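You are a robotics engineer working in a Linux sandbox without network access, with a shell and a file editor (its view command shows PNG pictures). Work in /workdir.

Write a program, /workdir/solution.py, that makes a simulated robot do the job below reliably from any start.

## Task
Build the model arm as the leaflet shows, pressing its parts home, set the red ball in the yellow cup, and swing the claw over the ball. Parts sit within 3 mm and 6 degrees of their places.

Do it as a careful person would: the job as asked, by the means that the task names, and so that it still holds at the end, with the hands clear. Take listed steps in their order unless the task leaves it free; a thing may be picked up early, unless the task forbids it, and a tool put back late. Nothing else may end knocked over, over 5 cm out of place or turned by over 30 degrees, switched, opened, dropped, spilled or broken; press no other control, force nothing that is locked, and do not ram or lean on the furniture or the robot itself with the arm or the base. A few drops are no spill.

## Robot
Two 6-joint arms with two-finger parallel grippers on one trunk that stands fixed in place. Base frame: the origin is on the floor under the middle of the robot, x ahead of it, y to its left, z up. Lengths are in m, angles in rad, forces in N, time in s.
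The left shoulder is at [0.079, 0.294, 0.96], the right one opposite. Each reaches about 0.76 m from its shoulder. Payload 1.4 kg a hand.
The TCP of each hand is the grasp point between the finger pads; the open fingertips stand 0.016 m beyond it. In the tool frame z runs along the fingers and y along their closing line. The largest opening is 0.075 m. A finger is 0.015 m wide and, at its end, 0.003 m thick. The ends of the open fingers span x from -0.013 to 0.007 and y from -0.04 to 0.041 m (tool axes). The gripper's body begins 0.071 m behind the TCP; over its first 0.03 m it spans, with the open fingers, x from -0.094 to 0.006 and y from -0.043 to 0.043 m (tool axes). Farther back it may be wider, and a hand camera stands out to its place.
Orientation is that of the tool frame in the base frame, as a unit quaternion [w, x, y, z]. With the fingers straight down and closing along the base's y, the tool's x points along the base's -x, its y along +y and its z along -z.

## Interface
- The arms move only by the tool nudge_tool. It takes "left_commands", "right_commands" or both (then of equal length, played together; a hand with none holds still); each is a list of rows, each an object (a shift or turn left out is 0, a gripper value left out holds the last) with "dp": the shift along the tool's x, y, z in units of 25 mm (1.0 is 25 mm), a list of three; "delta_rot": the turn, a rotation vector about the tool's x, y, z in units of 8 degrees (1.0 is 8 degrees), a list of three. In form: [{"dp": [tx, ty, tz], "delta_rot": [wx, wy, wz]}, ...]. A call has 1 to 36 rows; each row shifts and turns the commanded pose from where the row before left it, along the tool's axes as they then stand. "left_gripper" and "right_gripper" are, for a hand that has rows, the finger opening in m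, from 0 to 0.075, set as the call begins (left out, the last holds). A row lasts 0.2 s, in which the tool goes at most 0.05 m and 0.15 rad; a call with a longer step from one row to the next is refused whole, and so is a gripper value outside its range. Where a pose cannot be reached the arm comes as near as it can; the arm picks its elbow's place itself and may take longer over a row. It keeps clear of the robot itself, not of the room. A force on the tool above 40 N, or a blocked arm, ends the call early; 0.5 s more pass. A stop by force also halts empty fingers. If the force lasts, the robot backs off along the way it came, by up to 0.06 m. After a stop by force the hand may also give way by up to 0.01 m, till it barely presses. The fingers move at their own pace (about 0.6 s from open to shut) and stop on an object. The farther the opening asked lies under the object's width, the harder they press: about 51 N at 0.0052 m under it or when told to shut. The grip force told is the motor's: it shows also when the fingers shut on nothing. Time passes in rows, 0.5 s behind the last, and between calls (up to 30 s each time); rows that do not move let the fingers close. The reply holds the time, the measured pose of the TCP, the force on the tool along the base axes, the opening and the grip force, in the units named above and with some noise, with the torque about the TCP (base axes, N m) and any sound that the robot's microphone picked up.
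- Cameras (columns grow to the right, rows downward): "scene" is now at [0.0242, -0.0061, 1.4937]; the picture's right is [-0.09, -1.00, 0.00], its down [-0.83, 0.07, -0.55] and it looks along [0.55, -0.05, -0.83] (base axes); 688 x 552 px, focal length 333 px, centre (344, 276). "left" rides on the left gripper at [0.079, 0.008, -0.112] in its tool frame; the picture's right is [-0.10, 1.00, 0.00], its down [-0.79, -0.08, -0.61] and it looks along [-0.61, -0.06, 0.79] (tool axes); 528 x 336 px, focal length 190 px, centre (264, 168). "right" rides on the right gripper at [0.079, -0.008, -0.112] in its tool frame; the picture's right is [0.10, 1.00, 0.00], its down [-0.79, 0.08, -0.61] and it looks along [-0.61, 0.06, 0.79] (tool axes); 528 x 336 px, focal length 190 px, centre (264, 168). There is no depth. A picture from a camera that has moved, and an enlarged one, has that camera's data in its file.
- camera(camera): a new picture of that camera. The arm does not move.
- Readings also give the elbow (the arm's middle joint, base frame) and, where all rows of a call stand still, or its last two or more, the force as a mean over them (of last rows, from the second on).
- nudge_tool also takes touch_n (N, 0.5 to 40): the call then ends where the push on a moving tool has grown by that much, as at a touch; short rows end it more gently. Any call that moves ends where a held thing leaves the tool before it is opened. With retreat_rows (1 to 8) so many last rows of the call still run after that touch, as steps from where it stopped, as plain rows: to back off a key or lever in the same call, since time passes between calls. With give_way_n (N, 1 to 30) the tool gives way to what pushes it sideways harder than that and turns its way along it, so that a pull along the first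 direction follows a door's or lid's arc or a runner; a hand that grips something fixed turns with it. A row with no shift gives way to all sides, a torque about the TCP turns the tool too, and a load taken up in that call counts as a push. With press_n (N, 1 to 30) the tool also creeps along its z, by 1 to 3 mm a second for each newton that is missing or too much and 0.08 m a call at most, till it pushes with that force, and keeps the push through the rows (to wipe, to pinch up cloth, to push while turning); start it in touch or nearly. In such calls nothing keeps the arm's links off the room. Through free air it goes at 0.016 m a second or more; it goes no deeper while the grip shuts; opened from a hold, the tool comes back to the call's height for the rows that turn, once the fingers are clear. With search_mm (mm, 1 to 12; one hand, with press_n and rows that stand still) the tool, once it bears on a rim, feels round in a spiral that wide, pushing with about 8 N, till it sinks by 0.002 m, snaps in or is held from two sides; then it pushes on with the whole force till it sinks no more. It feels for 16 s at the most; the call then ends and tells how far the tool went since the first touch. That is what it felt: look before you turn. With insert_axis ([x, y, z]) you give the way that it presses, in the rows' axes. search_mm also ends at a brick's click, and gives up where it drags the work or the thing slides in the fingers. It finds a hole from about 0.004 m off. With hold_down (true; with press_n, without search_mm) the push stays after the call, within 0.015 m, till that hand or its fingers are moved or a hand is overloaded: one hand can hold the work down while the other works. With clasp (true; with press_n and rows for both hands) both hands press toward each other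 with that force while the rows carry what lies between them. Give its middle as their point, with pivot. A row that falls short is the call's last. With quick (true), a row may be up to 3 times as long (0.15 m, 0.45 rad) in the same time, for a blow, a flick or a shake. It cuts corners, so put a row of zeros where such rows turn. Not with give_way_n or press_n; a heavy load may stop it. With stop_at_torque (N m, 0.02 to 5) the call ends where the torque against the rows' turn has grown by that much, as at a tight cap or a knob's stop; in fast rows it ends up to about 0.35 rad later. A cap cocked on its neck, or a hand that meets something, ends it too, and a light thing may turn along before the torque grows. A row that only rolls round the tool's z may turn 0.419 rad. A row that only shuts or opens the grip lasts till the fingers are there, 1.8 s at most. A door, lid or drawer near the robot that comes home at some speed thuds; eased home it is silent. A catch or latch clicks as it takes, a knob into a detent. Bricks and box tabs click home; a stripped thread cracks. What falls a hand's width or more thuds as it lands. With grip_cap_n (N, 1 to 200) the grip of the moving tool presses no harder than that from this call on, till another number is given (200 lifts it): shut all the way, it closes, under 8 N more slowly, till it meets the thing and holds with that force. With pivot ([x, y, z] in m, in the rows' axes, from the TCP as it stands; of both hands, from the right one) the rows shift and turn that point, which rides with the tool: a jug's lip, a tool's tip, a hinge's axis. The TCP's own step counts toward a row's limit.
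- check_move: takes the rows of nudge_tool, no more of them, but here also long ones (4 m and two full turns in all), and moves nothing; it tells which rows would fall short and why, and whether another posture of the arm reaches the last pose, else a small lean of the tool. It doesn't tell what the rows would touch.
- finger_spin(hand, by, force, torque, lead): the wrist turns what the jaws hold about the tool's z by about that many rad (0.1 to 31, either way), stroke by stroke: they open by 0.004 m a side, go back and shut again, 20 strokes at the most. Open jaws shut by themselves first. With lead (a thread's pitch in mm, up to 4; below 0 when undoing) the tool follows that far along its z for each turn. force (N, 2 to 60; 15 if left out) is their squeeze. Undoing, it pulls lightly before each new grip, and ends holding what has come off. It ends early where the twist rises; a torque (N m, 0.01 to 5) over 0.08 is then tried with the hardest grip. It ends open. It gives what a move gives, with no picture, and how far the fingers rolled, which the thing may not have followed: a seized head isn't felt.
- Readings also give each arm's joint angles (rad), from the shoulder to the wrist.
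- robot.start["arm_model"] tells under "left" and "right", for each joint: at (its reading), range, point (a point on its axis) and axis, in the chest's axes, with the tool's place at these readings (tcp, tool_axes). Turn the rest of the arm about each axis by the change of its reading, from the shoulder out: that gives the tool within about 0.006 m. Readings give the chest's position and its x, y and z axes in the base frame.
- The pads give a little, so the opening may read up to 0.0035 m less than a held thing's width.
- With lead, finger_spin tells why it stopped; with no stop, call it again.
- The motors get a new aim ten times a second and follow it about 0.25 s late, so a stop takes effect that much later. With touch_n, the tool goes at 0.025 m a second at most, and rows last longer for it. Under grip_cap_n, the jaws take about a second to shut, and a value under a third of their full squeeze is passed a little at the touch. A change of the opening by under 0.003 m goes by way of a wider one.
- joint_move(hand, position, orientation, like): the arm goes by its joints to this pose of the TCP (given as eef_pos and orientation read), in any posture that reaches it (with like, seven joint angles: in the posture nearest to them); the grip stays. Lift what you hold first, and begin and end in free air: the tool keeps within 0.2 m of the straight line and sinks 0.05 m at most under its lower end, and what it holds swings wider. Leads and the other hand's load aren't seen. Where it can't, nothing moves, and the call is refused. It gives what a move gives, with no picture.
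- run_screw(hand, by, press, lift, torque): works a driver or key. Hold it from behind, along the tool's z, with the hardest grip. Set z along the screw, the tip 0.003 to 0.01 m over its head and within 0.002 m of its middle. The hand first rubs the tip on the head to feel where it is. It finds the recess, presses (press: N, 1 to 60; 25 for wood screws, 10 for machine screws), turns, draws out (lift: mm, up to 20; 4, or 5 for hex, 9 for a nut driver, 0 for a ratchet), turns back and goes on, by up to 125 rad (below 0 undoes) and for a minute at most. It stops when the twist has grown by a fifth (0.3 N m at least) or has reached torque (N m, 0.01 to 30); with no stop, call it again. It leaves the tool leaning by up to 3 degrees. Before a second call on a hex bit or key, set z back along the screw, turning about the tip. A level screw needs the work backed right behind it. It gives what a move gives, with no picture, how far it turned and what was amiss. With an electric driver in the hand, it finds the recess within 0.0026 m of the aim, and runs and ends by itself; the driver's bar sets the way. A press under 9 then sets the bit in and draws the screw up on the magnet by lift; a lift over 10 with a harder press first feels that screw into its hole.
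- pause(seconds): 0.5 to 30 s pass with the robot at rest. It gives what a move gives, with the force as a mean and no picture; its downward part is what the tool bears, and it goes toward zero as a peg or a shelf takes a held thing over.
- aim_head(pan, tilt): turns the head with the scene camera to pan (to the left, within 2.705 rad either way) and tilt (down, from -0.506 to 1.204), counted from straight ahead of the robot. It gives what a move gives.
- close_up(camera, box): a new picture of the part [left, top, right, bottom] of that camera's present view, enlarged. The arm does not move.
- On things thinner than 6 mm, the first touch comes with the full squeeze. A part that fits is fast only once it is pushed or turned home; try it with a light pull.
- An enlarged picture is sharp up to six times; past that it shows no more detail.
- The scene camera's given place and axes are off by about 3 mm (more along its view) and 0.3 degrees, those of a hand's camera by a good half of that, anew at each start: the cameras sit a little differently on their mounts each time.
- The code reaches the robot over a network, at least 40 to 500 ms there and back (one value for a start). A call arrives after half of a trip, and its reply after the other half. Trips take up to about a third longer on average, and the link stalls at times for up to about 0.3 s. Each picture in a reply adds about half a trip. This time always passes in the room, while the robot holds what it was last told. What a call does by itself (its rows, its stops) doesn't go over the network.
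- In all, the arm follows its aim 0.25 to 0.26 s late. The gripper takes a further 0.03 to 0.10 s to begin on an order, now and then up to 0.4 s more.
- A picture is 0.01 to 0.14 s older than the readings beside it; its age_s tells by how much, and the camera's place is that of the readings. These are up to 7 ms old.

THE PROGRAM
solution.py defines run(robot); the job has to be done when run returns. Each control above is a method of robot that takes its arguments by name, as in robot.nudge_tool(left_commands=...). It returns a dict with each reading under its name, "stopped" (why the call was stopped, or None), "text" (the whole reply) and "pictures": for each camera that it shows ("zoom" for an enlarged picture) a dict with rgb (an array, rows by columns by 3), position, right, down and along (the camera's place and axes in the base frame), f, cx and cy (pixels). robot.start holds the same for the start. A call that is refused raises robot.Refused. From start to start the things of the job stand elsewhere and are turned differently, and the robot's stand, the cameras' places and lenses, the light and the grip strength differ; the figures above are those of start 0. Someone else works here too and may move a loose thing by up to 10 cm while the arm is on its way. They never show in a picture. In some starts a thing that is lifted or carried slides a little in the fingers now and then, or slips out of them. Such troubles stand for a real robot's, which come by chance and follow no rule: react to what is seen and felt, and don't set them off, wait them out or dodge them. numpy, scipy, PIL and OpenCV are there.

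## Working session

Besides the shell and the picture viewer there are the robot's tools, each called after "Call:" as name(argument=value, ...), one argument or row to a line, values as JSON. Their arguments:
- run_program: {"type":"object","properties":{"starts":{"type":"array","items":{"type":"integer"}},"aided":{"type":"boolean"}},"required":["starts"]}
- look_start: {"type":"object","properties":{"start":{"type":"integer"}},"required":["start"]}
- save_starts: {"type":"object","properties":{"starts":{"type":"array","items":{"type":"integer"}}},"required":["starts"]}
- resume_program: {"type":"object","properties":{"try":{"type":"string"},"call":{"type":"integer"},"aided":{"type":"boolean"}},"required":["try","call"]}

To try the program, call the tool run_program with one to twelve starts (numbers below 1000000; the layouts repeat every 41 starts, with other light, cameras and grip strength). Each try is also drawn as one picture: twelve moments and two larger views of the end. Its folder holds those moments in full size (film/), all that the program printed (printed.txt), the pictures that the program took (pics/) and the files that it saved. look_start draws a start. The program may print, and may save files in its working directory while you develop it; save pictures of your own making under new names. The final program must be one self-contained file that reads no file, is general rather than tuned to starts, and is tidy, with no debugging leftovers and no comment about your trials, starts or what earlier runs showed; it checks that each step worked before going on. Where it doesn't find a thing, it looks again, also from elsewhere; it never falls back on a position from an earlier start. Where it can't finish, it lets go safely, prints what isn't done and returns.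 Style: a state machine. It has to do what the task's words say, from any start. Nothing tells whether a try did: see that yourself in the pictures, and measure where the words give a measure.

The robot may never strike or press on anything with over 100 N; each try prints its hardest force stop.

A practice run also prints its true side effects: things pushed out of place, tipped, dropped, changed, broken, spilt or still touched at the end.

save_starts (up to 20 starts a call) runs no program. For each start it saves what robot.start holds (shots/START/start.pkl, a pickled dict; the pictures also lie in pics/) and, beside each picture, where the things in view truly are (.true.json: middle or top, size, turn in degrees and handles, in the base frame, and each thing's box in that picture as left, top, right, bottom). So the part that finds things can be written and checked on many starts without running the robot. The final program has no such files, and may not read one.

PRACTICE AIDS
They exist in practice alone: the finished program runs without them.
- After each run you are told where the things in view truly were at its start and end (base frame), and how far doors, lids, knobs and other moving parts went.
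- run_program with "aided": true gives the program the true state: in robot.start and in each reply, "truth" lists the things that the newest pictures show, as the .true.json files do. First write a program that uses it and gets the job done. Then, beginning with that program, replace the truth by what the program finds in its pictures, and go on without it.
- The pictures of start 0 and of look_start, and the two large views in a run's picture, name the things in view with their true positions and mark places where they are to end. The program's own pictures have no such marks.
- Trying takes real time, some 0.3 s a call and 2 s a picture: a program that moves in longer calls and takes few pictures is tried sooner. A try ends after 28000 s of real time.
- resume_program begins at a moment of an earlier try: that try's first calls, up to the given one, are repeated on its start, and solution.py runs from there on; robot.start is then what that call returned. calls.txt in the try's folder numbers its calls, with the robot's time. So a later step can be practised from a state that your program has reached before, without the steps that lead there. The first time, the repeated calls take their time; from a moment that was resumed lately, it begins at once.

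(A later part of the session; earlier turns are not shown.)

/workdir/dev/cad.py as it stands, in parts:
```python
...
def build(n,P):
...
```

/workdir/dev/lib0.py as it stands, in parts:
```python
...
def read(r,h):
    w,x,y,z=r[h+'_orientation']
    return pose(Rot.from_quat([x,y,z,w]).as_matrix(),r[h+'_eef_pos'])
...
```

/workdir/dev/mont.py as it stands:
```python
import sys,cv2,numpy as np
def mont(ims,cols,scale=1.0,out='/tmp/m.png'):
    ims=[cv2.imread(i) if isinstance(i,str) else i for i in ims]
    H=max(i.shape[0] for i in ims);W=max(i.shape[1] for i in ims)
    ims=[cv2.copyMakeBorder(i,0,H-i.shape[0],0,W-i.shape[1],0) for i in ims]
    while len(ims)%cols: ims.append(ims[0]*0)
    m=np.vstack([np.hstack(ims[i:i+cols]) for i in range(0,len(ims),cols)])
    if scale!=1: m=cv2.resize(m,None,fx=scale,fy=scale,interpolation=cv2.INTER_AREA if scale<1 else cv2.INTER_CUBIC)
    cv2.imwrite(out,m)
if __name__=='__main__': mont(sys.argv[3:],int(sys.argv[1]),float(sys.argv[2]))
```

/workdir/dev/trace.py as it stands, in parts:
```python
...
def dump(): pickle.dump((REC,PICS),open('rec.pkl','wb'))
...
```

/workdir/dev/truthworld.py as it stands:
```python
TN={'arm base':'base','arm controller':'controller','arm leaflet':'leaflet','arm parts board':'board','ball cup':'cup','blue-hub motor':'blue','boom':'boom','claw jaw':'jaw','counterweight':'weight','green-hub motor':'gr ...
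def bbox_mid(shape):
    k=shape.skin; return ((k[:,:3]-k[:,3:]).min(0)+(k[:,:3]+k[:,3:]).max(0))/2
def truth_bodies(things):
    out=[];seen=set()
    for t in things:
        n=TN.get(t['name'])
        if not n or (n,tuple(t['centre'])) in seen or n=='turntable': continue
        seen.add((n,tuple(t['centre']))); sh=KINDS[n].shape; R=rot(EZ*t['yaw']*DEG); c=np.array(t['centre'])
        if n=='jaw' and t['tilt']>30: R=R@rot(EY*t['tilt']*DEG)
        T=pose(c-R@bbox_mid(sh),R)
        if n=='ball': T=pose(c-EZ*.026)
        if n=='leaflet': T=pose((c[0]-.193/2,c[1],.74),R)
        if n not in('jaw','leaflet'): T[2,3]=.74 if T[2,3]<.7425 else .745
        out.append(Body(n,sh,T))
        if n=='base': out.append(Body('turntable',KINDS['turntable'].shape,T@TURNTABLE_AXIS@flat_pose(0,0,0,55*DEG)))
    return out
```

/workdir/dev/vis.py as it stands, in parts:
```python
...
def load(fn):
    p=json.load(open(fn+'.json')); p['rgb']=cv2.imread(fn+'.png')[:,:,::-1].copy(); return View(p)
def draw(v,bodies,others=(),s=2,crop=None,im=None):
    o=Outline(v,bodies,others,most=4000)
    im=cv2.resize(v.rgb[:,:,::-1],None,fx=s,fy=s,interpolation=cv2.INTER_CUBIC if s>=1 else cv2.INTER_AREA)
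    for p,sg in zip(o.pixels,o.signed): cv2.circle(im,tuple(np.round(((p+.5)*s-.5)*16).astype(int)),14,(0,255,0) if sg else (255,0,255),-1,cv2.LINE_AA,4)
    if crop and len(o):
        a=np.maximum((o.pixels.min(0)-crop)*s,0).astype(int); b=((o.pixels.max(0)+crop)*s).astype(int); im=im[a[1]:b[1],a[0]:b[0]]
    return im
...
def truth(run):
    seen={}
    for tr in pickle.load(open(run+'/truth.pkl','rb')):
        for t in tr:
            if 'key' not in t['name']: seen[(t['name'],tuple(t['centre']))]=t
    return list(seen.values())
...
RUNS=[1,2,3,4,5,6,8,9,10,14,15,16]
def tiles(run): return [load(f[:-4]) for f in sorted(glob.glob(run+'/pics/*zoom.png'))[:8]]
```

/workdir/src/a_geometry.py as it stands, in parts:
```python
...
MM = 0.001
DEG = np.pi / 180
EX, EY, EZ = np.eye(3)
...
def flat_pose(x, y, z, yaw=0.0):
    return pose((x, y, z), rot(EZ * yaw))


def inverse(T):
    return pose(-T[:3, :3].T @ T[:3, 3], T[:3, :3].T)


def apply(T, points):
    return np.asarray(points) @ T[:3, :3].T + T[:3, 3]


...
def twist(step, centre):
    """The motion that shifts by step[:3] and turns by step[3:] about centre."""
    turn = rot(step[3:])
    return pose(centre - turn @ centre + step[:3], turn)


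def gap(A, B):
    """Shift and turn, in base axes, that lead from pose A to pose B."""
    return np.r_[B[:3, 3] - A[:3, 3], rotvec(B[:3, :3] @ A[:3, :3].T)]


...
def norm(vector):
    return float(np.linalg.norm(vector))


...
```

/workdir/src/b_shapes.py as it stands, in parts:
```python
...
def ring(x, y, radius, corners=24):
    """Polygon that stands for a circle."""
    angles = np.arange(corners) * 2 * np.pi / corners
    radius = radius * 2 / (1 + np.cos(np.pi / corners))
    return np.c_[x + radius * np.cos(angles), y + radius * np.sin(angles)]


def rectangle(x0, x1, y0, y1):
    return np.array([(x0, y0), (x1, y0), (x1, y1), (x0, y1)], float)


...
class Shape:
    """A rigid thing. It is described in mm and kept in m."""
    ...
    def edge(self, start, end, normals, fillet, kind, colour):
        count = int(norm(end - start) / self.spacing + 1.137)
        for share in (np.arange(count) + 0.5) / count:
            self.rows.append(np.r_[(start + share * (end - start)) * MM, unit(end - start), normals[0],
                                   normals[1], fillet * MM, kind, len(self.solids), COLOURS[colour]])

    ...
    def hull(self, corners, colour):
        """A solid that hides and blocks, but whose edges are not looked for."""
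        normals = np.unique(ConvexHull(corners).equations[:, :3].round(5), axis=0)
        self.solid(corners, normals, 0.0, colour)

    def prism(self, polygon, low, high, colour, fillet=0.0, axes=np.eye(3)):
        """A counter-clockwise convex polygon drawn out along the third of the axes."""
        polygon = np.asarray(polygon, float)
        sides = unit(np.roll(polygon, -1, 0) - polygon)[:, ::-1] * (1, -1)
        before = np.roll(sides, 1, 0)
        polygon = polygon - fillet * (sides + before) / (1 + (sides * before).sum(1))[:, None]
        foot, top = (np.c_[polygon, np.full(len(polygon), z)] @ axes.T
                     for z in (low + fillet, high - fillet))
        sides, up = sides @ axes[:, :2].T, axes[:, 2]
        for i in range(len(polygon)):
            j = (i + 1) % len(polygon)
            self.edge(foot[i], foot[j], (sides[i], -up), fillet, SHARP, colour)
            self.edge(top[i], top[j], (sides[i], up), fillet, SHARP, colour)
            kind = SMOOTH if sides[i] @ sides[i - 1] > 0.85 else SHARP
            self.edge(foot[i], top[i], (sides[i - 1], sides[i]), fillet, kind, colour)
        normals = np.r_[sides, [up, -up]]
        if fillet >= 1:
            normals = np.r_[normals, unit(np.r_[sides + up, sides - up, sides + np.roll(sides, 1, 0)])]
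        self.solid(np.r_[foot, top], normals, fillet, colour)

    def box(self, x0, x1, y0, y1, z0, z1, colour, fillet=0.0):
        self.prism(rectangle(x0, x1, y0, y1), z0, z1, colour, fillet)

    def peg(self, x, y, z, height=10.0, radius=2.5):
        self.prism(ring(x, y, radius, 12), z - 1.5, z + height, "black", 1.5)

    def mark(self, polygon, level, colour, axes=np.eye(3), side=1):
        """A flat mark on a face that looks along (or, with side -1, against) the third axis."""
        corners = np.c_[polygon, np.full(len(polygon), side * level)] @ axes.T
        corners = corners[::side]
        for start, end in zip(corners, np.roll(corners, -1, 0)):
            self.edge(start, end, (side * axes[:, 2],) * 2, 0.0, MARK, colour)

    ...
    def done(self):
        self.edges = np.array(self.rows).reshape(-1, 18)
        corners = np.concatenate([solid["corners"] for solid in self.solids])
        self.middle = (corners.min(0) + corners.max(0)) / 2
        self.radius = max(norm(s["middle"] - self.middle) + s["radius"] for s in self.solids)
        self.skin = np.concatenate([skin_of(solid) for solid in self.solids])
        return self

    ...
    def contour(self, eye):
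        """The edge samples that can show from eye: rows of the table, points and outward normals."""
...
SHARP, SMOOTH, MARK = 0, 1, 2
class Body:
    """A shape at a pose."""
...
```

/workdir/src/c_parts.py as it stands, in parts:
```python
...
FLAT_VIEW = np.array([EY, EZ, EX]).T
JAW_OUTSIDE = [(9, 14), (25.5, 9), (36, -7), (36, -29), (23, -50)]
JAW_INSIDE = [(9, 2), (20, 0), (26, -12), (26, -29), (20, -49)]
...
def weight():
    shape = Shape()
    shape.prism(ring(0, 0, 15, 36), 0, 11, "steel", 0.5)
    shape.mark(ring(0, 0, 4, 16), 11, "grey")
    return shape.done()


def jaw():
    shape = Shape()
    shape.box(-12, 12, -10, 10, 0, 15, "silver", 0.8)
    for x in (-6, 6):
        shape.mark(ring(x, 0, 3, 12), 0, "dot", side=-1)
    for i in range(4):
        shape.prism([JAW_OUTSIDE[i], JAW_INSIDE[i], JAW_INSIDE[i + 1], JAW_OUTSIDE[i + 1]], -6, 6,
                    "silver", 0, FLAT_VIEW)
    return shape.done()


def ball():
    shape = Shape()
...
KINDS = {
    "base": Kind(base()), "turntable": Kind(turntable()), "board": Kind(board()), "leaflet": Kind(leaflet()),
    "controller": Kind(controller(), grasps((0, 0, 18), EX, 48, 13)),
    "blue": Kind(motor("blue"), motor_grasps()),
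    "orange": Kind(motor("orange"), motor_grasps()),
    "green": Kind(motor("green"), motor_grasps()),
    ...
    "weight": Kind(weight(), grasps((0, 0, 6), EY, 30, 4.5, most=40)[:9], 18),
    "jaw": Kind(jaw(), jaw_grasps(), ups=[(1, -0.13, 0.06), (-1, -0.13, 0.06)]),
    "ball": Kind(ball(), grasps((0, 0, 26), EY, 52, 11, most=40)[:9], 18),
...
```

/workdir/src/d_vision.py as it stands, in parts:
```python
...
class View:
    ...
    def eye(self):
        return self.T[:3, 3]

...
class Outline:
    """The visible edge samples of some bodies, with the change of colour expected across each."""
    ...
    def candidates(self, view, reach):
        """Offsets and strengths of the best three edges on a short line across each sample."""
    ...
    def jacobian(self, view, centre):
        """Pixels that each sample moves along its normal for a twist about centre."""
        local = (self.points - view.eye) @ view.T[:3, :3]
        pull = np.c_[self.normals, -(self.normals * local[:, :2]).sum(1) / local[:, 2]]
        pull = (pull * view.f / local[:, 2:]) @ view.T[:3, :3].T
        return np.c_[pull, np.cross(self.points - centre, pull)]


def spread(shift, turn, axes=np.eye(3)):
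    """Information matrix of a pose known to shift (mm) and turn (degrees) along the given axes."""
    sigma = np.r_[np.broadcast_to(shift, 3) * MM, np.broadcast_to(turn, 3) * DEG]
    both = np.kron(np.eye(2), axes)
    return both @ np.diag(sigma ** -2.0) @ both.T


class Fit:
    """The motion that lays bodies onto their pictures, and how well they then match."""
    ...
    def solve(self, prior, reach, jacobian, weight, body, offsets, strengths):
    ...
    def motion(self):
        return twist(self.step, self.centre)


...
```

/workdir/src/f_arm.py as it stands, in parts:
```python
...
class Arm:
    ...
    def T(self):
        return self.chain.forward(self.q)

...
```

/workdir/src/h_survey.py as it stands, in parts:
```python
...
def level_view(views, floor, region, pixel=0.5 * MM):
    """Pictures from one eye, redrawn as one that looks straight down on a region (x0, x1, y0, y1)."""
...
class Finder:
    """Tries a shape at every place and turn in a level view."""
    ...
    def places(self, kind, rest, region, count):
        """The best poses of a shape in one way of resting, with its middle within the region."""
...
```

View /tmp/m.png

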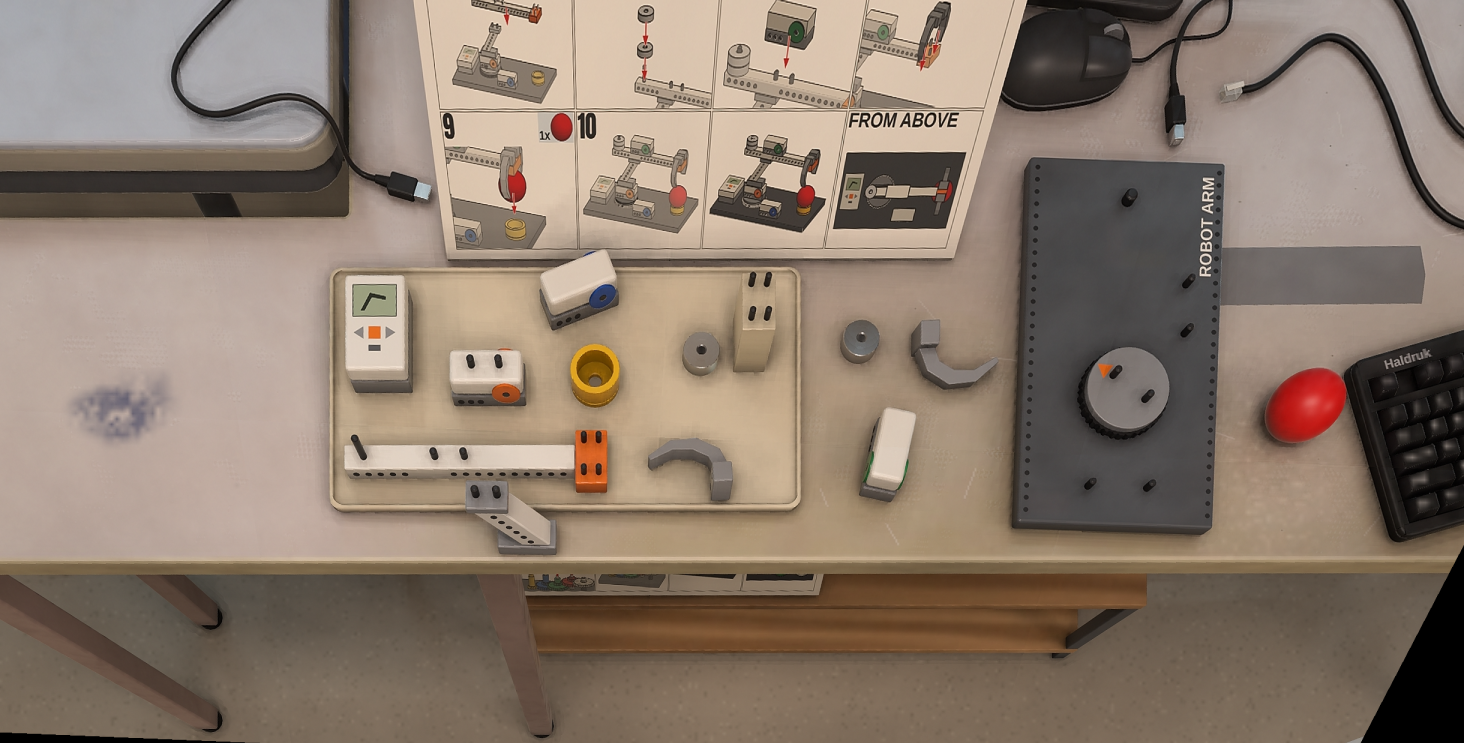

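```bash
cd /workdir; cat > dev/ba3.py <<'P'
# generic shape fit: items=[(view,[Body..],others,prior)], build(P)->Shape for bodies named `name`
def shape_fit(items,build,P,fixed=(),reaches=(10,8,6,5,4,3,3,3),sd0=2):
    keys=[k for k in P if k not in fixed]; P0=dict(P); nk=len(keys); N=nk+6*len(items); T0=[it[1].T.copy() for it in items]
    for reach in reaches:
        S=build(P); D=[build({**P,k:P[k]+1e-3}) for k in keys]; H=np.zeros((N,N)); g=np.zeros(N); tot=good=ss=0
        for i,(vs,b,oth,I) in enumerate(items):
            b.shape=S; a=slice(nk+6*i,nk+6*i+6)
            for v in vs:
                o=Outline(v,[b],oth,most=3000)
                if not len(o): continue
                off,st=o.candidates(v,reach); bel=st*np.exp(-.5*(off/max(reach/2.5,1))**2); bel*=(o.weight/(bel.sum(1)+.2))[:,None]
                J=np.zeros((len(o),N)); Jb=o.jacobian(v,b.T[:3,3]); J[:,a]=Jb; eye=apply(inverse(b.T),v.eye); p0=S.contour(eye)[1]
                for ki,d in enumerate(D):
                    p1=d.contour(eye)[1]
                    if len(p1)==len(p0):
                        d=((p1-p0)[o.row]@b.T[:3,:3].T)/1e-3
                        if np.abs(d).max()<.05: J[:,ki]=(Jb[:,:3]*d).sum(1)
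                w=bel.sum(1); H+=(J.T*w)@J/2; g+=J.T@(bel*off).sum(1)/2; tot+=o.weight.sum(); good+=w.sum(); ss+=(bel*off**2).sum()
            H[a,a]+=I; g[a]-=I@gap(T0[i],b.T)
        for ki,k in enumerate(keys): H[ki,ki]+=1/sd0**2; g[ki]-=(P[k]-P0[k])/sd0**2
        x=np.linalg.solve(H,g)
        for ki,k in enumerate(keys): P[k]+=x[ki]
        for i,it in enumerate(items): it[1].T=twist(x[nk+6*i:][:6],it[1].T[:3,3])@it[1].T
        print(round(good/tot,3),round(np.sqrt(ss/good),2),end='; ')
    sd=np.sqrt(np.diag(np.linalg.inv(H))); print(); print(' '.join('%s=%.1f%s'%(k,P[k],'?' if sd[i]>.3 else '') for i,k in enumerate(keys)))
    for it in items: it[1].shape=build(P)
P
cat > /tmp/a.py <<'P'
exec(open('dev/vis.py').read()); exec(open('dev/truthworld.py').read()); exec(open('dev/ba3.py').read())
items=[]; k=KINDS['jaw']
for s in RUNS:
    r='runs/009_start%d'%s
    for t in truth(r):
        if t['name']=='claw jaw' and t['tilt']==89:
            c=np.array(t['centre']); fl=.74 if c[2]<.753 else .745
            v=level_view(tiles(r),fl,(c[0]-.08,c[0]+.08,c[1]-.08,c[1]+.08),.4*MM); F=Finder(v,fl)
            cs=F.places(k,k.rests[1],(c[0]-.02,c[0]+.02,c[1]-.02,c[1]+.02),3)
            cs=[x for x in cs if norm((x[1][:3,3]+x[1][:3,:3]@k.shape.middle-c)[:2])<.012]
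            if not cs: print(s,'none'); continue
            b=Body('jaw',k.shape,cs[0][1]); f=Fit([v],[b],[],b.middle,spread((4,4,.5),(2,2,8)),(14,10,6,4)); b.T=f.motion@b.T
            print(s,t['yaw'],'%.2f %.2f'%(cs[0][0],f.match),round(np.degrees(np.arctan2(b.T[1,1],b.T[0,1]))-t['yaw'])%360)
            if abs(c[2]-fl-.011)<.0015 and (s,t['yaw'])!=(16,180): items.append([[v],b,[],spread((3,3,.3),(2,2,5))])
pickle.dump([(it[0],it[1].T) for it in items],open('/tmp/jaws.pkl','wb'))
mont([draw(it[0][0],[it[1]],s=1.2,crop=15) for it in items],6)
P
python3 /tmp/a.py
```

```text
1 -175.0 0.39 0.53 179
1 6.0 0.34 0.47 178
2 -170.0 0.26 0.27 154
3 -174.0 0.36 0.52 179
5 -27.0 0.31 0.44 181
6 -121.0 0.30 0.46 179
8 94.0 0.38 0.45 180
8 153.0 0.26 0.51 179
9 162.0 0.34 0.52 179
9 26.0 0.35 0.43 180
10 90.0 0.26 0.34 9
10 -110.0 0.29 0.43 179
14 -46.0 0.31 0.56 181
15 17.0 0.26 0.48 178
16 180.0 0.25 0.27 182
```

View /tmp/m.png

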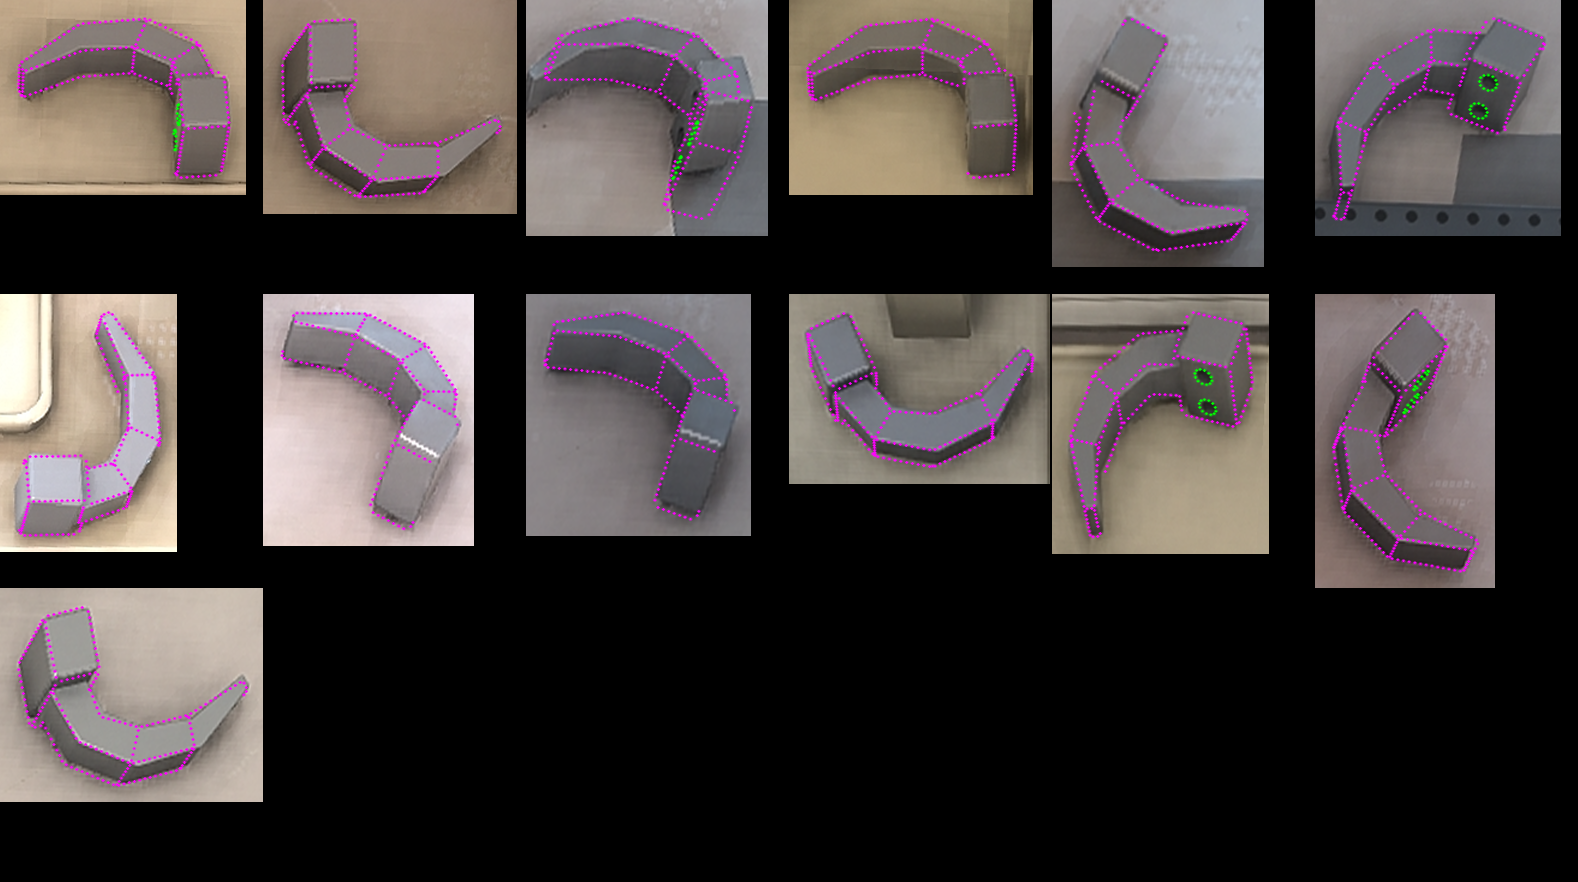

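```bash
cd /workdir; python3 - <<'P'
s=open('/workdir/src/b_shapes.py').read()
s=s.replace('''    def prism(self, polygon, low, high, colour, fillet=0.0, axes=np.eye(3)):
        """A counter-clockwise convex polygon drawn out along the third of the axes."""''','''    def prism(self, polygon, low, high, colour, fillet=0.0, axes=np.eye(3), seams=()):
        """A counter-clockwise convex polygon drawn out along the third of the axes.

        The sides named in seams join another solid, and have no edges of their own.
        """''')
s=s.replace('''            self.edge(foot[i], foot[j], (sides[i], -up), fillet, SHARP, colour)
            self.edge(top[i], top[j], (sides[i], up), fillet, SHARP, colour)
''','''            if i not in seams:
                self.edge(foot[i], foot[j], (sides[i], -up), fillet, SHARP, colour)
                self.edge(top[i], top[j], (sides[i], up), fillet, SHARP, colour)
''').replace('''            kind = SMOOTH if sides[i] @ sides[i - 1] > 0.85 else SHARP
            self.edge(foot[i], top[i], (sides[i - 1], sides[i]), fillet, kind, colour)
''','''            if i not in seams and (i - 1) % len(polygon) not in seams:
                kind = SMOOTH if sides[i] @ sides[i - 1] > 0.85 else SHARP
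                self.edge(foot[i], top[i], (sides[i - 1], sides[i]), fillet, kind, colour)
''')
open('/workdir/src/b_shapes.py','w').write(s)
s=open('/workdir/src/c_parts.py').read()
s=s.replace('''"silver", 0, FLAT_VIEW)
    return shape.done()


def ball''','''"silver", 0, FLAT_VIEW, (0, 2) if i < 3 else (0,))
    return shape.done()


def ball''')
open('/workdir/src/c_parts.py','w').write(s)
P
cat > /tmp/a.py <<'P'
exec(open('dev/vis.py').read()); exec(open('dev/truthworld.py').read()); exec(open('dev/ba3.py').read())
P=dict(x=12,y0=-10,y1=10,z=15,hy=0,hx=6,hr=3,fx=6)
for i in range(5): P['oy%d'%i],P['oz%d'%i]=JAW_OUTSIDE[i]; P['iy%d'%i],P['iz%d'%i]=JAW_INSIDE[i]
def build(P):
    s=Shape(); s.box(-P['x'],P['x'],P['y0'],P['y1'],0,P['z'],'silver',.8)
    for x in(-1,1): s.mark(ring(x*P['hx'],P['hy'],P['hr'],12),0,'dot',side=-1)
    o=[(P['oy%d'%i],P['oz%d'%i]) for i in range(5)]; n=[(P['iy%d'%i],P['iz%d'%i]) for i in range(5)]
    for i in range(4): s.prism([o[i],n[i],n[i+1],o[i+1]],-P['fx'],P['fx'],'silver',0,FLAT_VIEW,(0,2) if i<3 else(0,))
    return s.done()
items=[[v,Body('jaw',None,T),[],spread((3,3,.5),(2,2,5))] for i,(v,T) in enumerate(pickle.load(open('/tmp/jaws.pkl','rb'))) if i!=2]
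shape_fit(items,build,P,fixed=('hy','oy0','iy0'),reaches=(6,5,4,4,3,3,3,3))
print(np.array([np.r_[it[1].T[2,:3],it[1].T[2,3]*1000] for it in items]))
mont([draw(it[0][0],[it[1]],s=1.5,crop=15) for it in items[:8]],4)
P
python3 /tmp/a.py
```

```text
0.763 1.94; 0.778 1.38; 0.765 1.1; 0.773 1.03; 0.753 0.8; 0.756 0.75; 0.758 0.73; 0.761 0.71; 
x=12.0 y0=-9.0 y1=8.7 z=15.7 hx=6.2 hr=2.7 fx=5.7 oz0=14.6 iz0=2.1? oy1=25.6 oz1=8.1? iy1=19.4? iz1=-1.9? oy2=36.7 oz2=-9.5? iy2=26.2 iz2=-13.7? oy3=36.1 oz3=-31.4? iy3=27.4 iz3=-29.8? oy4=22.7? oz4=-50.3 iy4=18.6? iz4=-49.0
[[ -0.98  -0.2    0.   757.78]
 [ -0.98  -0.19  -0.   752.73]
 [ -0.98  -0.19   0.02 757.76]
 [ -0.98  -0.2    0.02 753.62]
 [ -0.98  -0.2    0.03 753.72]
 [ -0.98  -0.17   0.01 752.19]
 [ -0.98  -0.19   0.   752.34]
 [ -0.98  -0.19  -0.   752.28]
 [ -0.98  -0.21   0.02 758.23]
 [ -0.98  -0.19   0.03 757.97]
 [ -0.98  -0.21   0.01 753.4 ]
 [ -0.98  -0.2   -0.   752.89]]
```

View /tmp/m.png

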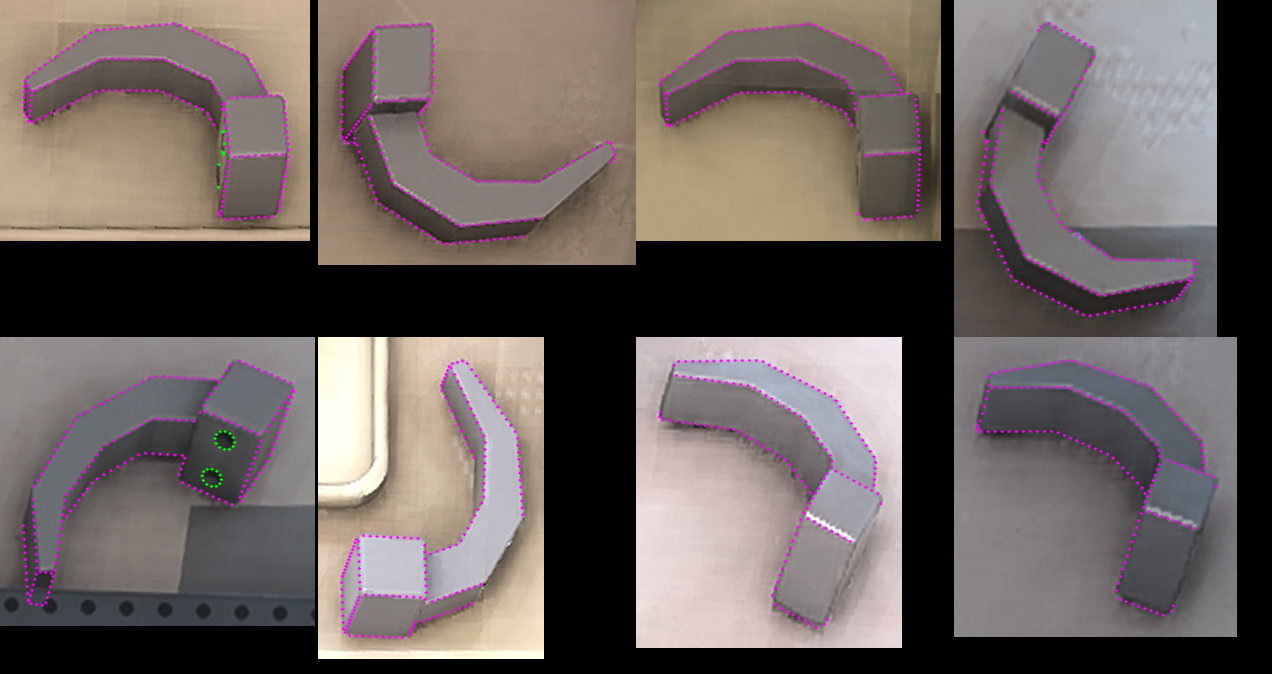

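```bash
cd /workdir; python3 - <<'P'
import re
s=open('/workdir/src/c_parts.py').read()
s=re.sub(r'JAW_OUTSIDE = .*\nJAW_INSIDE = .*','JAW_OUTSIDE = [(9, 14.6), (25.6, 8.1), (36.8, -9.6), (36.1, -31.4), (22.7, -50.6)]\nJAW_INSIDE = [(9, 2.1), (19.4, -1.9), (26.2, -13.7), (27.4, -29.8), (18.6, -49)]',s)
s=s.replace('shape.box(-12, 12, -10, 10, 0, 15, "silver", 0.8)','shape.box(-12, 12, -9, 9, 0, 16, "silver", 0.8)').replace('ring(x, 0, 3, 12), 0, "dot"','ring(x, 0, 2.8, 12), 0, "dot"')
s=s.replace('ups=[(1, -0.13, 0.06), (-1, -0.13, 0.06)]','ups=[(-1, -0.2, 0.01), (1, -0.2, 0.01)]')
open('/workdir/src/c_parts.py','w').write(s)
P
cat > /tmp/a.py <<'P'
exec(open('dev/vis.py').read()); exec(open('dev/truthworld.py').read())
ims=[]
for s in RUNS:
    T={}
    for c in('scene','left','right'):
        for t in json.load(open('shots/%d/pics/000_%s.true.json'%(s,c)))['things']: T[t['name']]=t
    for t in truth('runs/009_start%d'%s): T[t['name']]=t
    print(s,[(n,T[n]['centre'],T[n]['yaw']) for n in('arm parts board','arm leaflet') if n in T])
    if 'arm parts board' in T and len(ims)<2:
        W=truth_bodies([T['arm parts board']]+([T['arm leaflet']] if 'arm leaflet' in T else [])); c=W[0].T[:3,3]
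        v=level_view(tiles('runs/009_start%d'%s),.74,(c[0]-.14,c[0]+.36,c[1]-.37,c[1]+.22),.6*MM); ims.append(draw(v,W,s=1))
mont(ims,2)
P
python3 /tmp/a.py
```

```text
1 []
2 [('arm parts board', [0.54, 0.08, 0.774], -90.0)]
3 [('arm parts board', [0.39, 0.08, 0.774], -90.0), ('arm leaflet', [0.595, -0.032, 0.873], -90.0)]
4 [('arm parts board', [0.54, 0.13, 0.774], -90.0)]
5 [('arm parts board', [0.44, 0.18, 0.774], -90.0), ('arm leaflet', [0.645, 0.068, 0.873], -90.0)]
6 [('arm parts board', [0.43, 0.068, 0.774], -88.0), ('arm leaflet', [0.645, -0.032, 0.873], -90.0)]
8 [('arm parts board', [0.49, 0.18, 0.774], -90.0), ('arm leaflet', [0.695, 0.068, 0.873], -90.0)]
9 [('arm parts board', [0.49, 0.23, 0.774], -90.0)]
10 [('arm parts board', [0.54, 0.03, 0.774], -90.0)]
14 []
15 [('arm parts board', [0.44, 0.18, 0.774], -90.0), ('arm leaflet', [0.645, 0.068, 0.873], -90.0)]
16 [('arm parts board', [0.49, 0.08, 0.774], -90.0), ('arm leaflet', [0.695, -0.032, 0.873], -90.0)]
```

View /tmp/m.png

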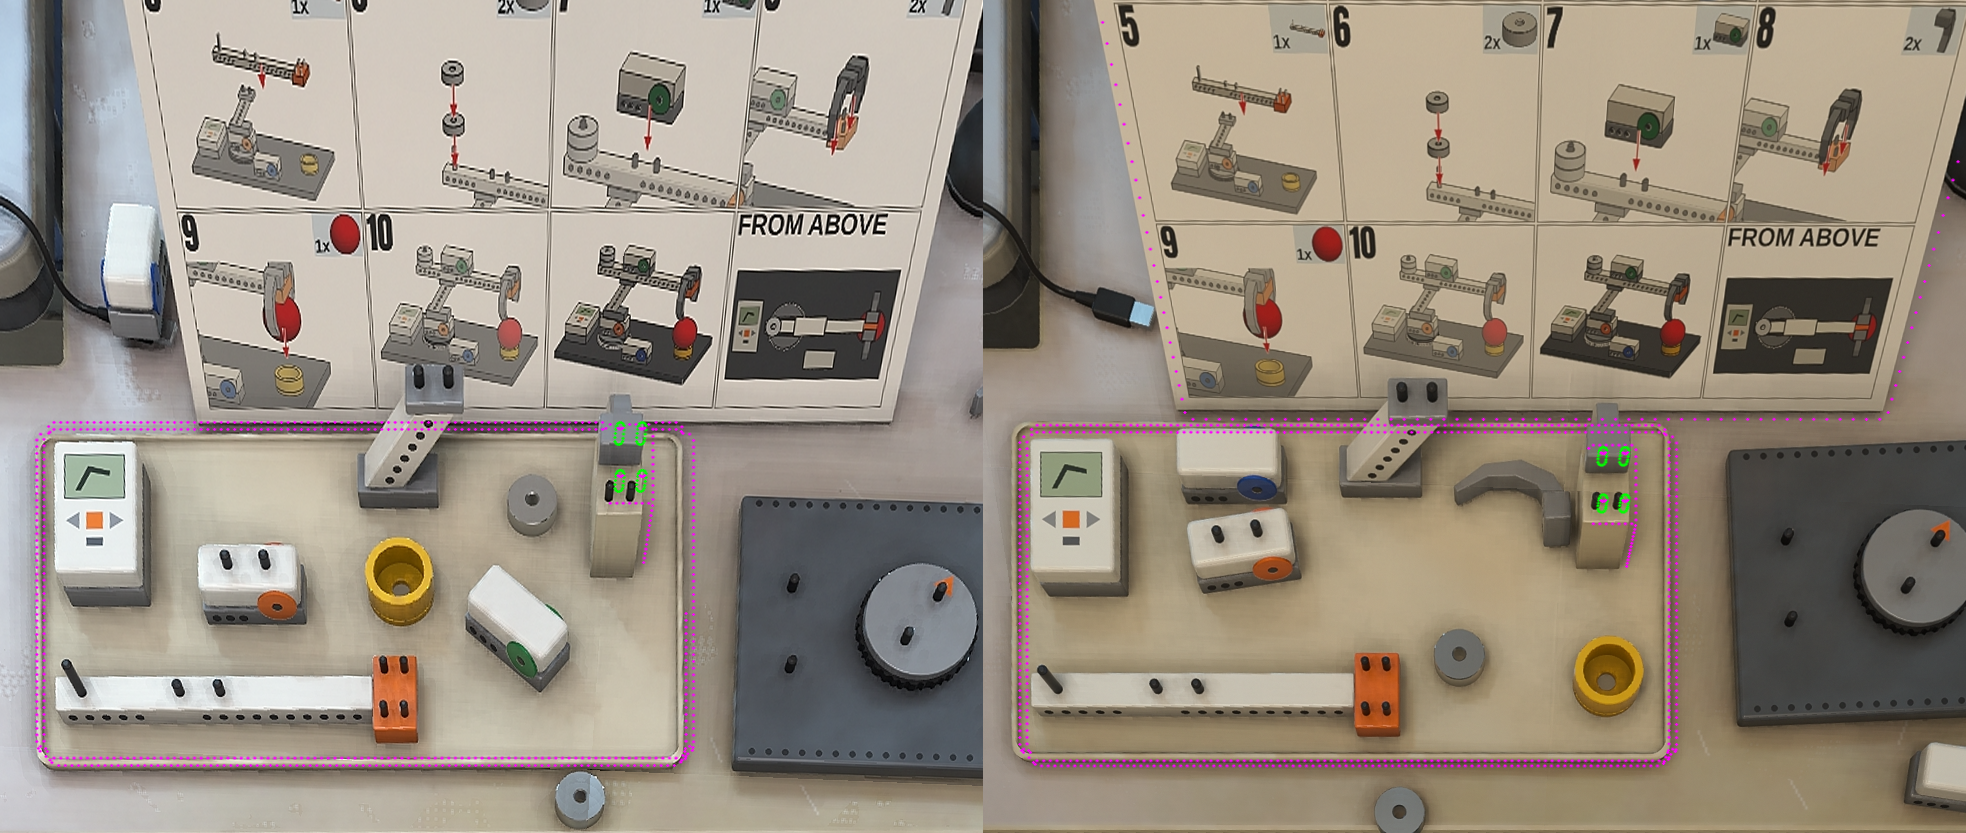

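```bash
cd /workdir; cat > /tmp/a.py <<'P'
exec(open('dev/vis.py').read()); exec(open('dev/truthworld.py').read()); exec(open('dev/ba3.py').read())
B={2:(.54,.08),3:(.39,.08),4:(.54,.13),5:(.44,.18),8:(.49,.18),9:(.49,.23),10:(.54,.03),15:(.44,.18),16:(.49,.08)}
P=dict(X=195,Y=100,w=5,h=4,f=1.5,sx=152,sy=36,dx=13,dy=22,sz=53)
def build(P):
    globals().update(P); s=Shape(4); s.hull(list(itertools.product((-191,191),(-96,96),(-5,0))),'beige')
    for side in(-1,1):
        s.prism(rectangle(-X+9,X-9,side*(Y-w/2)-w/2,side*(Y-w/2)+w/2),-5,h,'beige',f,seams=(1,3)); s.prism(rectangle(side*(X-w/2)-w/2,side*(X-w/2)+w/2,-Y+9,Y-9),-5,h,'beige',f,seams=(0,2))
    s.box(sx-dx,sx+dx,sy-dy,sy+dy,0,sz,'beige',.6)
    for a,b in itertools.product((-6,6),(-13,13)): s.peg(sx+a,sy+b,sz,radius=2.25)
    return s.done()
Q=dict(W=210,y0=4,a=27,t=4,u0=112,u1=197,v0=30,v1=72,g=103,l1=90,l0=8)
def leaf(P):
    globals().update(P); s=Shape(6); c,n=np.cos(a*DEG),np.sin(a*DEG); ax=np.array([EX,(0,n,c),(0,-c,n)]).T; k=y0
    s.prism(rectangle(-W,W,0,130),-t,0,'white',0,ax,seams=(2,)); s.mark(rectangle(u0,u1,v0,v1),0,'black',ax)
    return s.done()
items=[];it2=[]
for s,(x,y) in B.items():
    r='runs/009_start%d'%s; W_=truth_bodies(truth(r)); v=level_view(tiles(r),.74,(x-.14,x+.36,y-.37,y+.22))
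    W_=[b for b in W_ if b.name not in('board','leaflet')]
    f=Fit([v],[b for b in W_ if b.name not in('jaw','base','turntable')],[],np.array([x,y,.75]),spread(5,.5),(16,10,6,4,3)); print(s,f.step*1000,f.match)
    v.T=inverse(f.motion)@v.T
    items.append([[v],Body('board',None,flat_pose(x,y,.745,-90*DEG)),W_,spread((.5,.5,.1),(.02,.02,.1))])
    it2.append([[v],Body('leaflet',None,flat_pose(x+.205-.0915,y-.112,.742,-90*DEG)),W_,spread((1,1,.1),(.02,.02,.1))])
shape_fit(items,build,P,fixed=('f',),reaches=(6,5,4,3,3,3))
shape_fit(it2,leaf,Q,fixed=('y0','g','l1','l0'),reaches=(30,20,14,10,6,4,3),sd0=6)
print(np.array([gap(flat_pose(x+.205-.0915,y-.112,.742,-90*DEG),i[1].T)[:3]*1000 for i,(x,y) in zip(it2,B.values())]).mean(0))
mont([draw(a[0][0],[a[1],b[1]],a[2],s=.8) for a,b in list(zip(items,it2))[3:5]],2)
P
python3 /tmp/a.py
```

```text
2 [  2.72   4.63 -10.96   1.97   4.85   4.4 ] 0.8585199847361715
3 [ 0.66  3.97  2.32  1.7  -0.77 -0.48] 0.9327473549639486
4 [-3.19  1.81  1.86  5.18  6.14 -0.62] 0.9100954154163188
5 [ 4.41 -1.48 -4.42 -5.91  0.9   2.01] 0.8839239797704322
8 [-3.23 -2.52  2.27 -3.03  3.59  0.45] 0.921300050892437
9 [ 3.09  3.89  0.96  5.49 -0.41  0.53] 0.9092202227348247
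10 [ 5.33  0.16 -1.07  3.77 -4.54  3.55] 0.9054118363975282
15 [-3.12  0.72  1.95  0.39  4.47 -0.87] 0.9253237845850416
16 [ 1.84 -3.72  3.23 -4.46 -3.94 -0.06] 0.8933428565975957
0.818 1.84; 0.81 1.35; 0.799 1.06; 0.779 0.81; 0.791 0.63; 0.793 0.58; 
X=195.2 Y=100.5 w=3.5 h=2.3 sx=152.4 sy=36.7? dx=12.8 dy=22.2 sz=51.0?
0.828 12.08; 0.791 7.55; 0.768 5.66; 0.74 3.54; 0.658 2.05; 0.615 1.39; 0.619 0.9; 
W=205.9 a=31.3? t=4.0? u0=103.1 u1=194.8 v0=34.2 v1=69.2
[-2.32 -3.26 -0.02]
```

View /tmp/m.png

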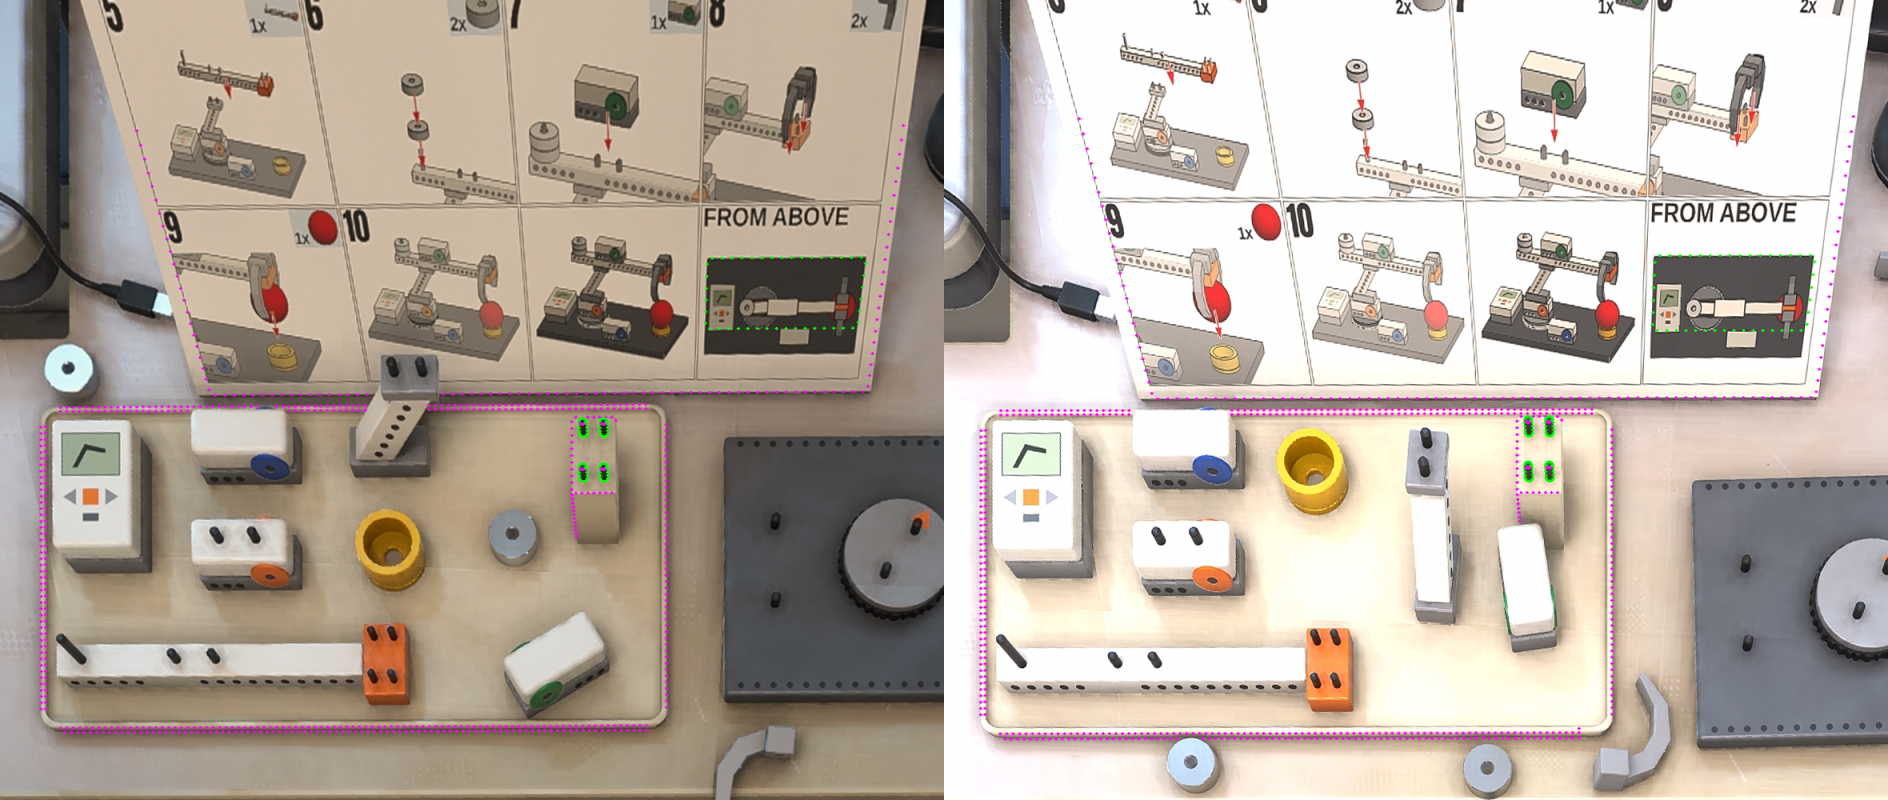

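```bash
cd /workdir; python3 - <<'P'
s=open('/tmp/a.py').read()
s=s.replace("Q=dict(W=210,y0=4,a=27,t=4,u0=112,u1=197,v0=30,v1=72,g=103,l1=90,l0=8)","Q=dict(W=210,y0=4,a=28,t=4,u0=106,u1=197,v0=22,v1=69,g=102,l1=94,l0=6)")
s=s.replace("s.mark(rectangle(u0,u1,v0,v1),0,'black',ax)","s.mark(rectangle(u0,u1,v0,v1),0,'black',ax)\n    for i in(-2,0): s.mark(rectangle(i*g,(i+1)*g,l0,l1),0,'white',ax)")
s=s.replace("shape_fit(items,build,P,fixed=('f',),reaches=(6,5,4,3,3,3))","[setattr(i[1],'shape',build(P)) for i in items]").replace("fixed=('y0','g','l1','l0'),reaches=(30,20,14,10,6,4,3)","fixed=('y0','W','t','a'),reaches=(12,10,8,6,4,3)")
open('/tmp/a.py','w').write(s)
P
python3 /tmp/a.py | tail -3
```

```text
0.85 3.94; 0.872 2.49; 0.87 2.01; 0.857 1.81; 0.821 1.49; 0.778 1.18; 
u0=105.6 u1=197.0 v0=21.1 v1=70.7 g=100.8 l1=95.9 l0=7.2
[-2.47 -0.41  0.01]
```

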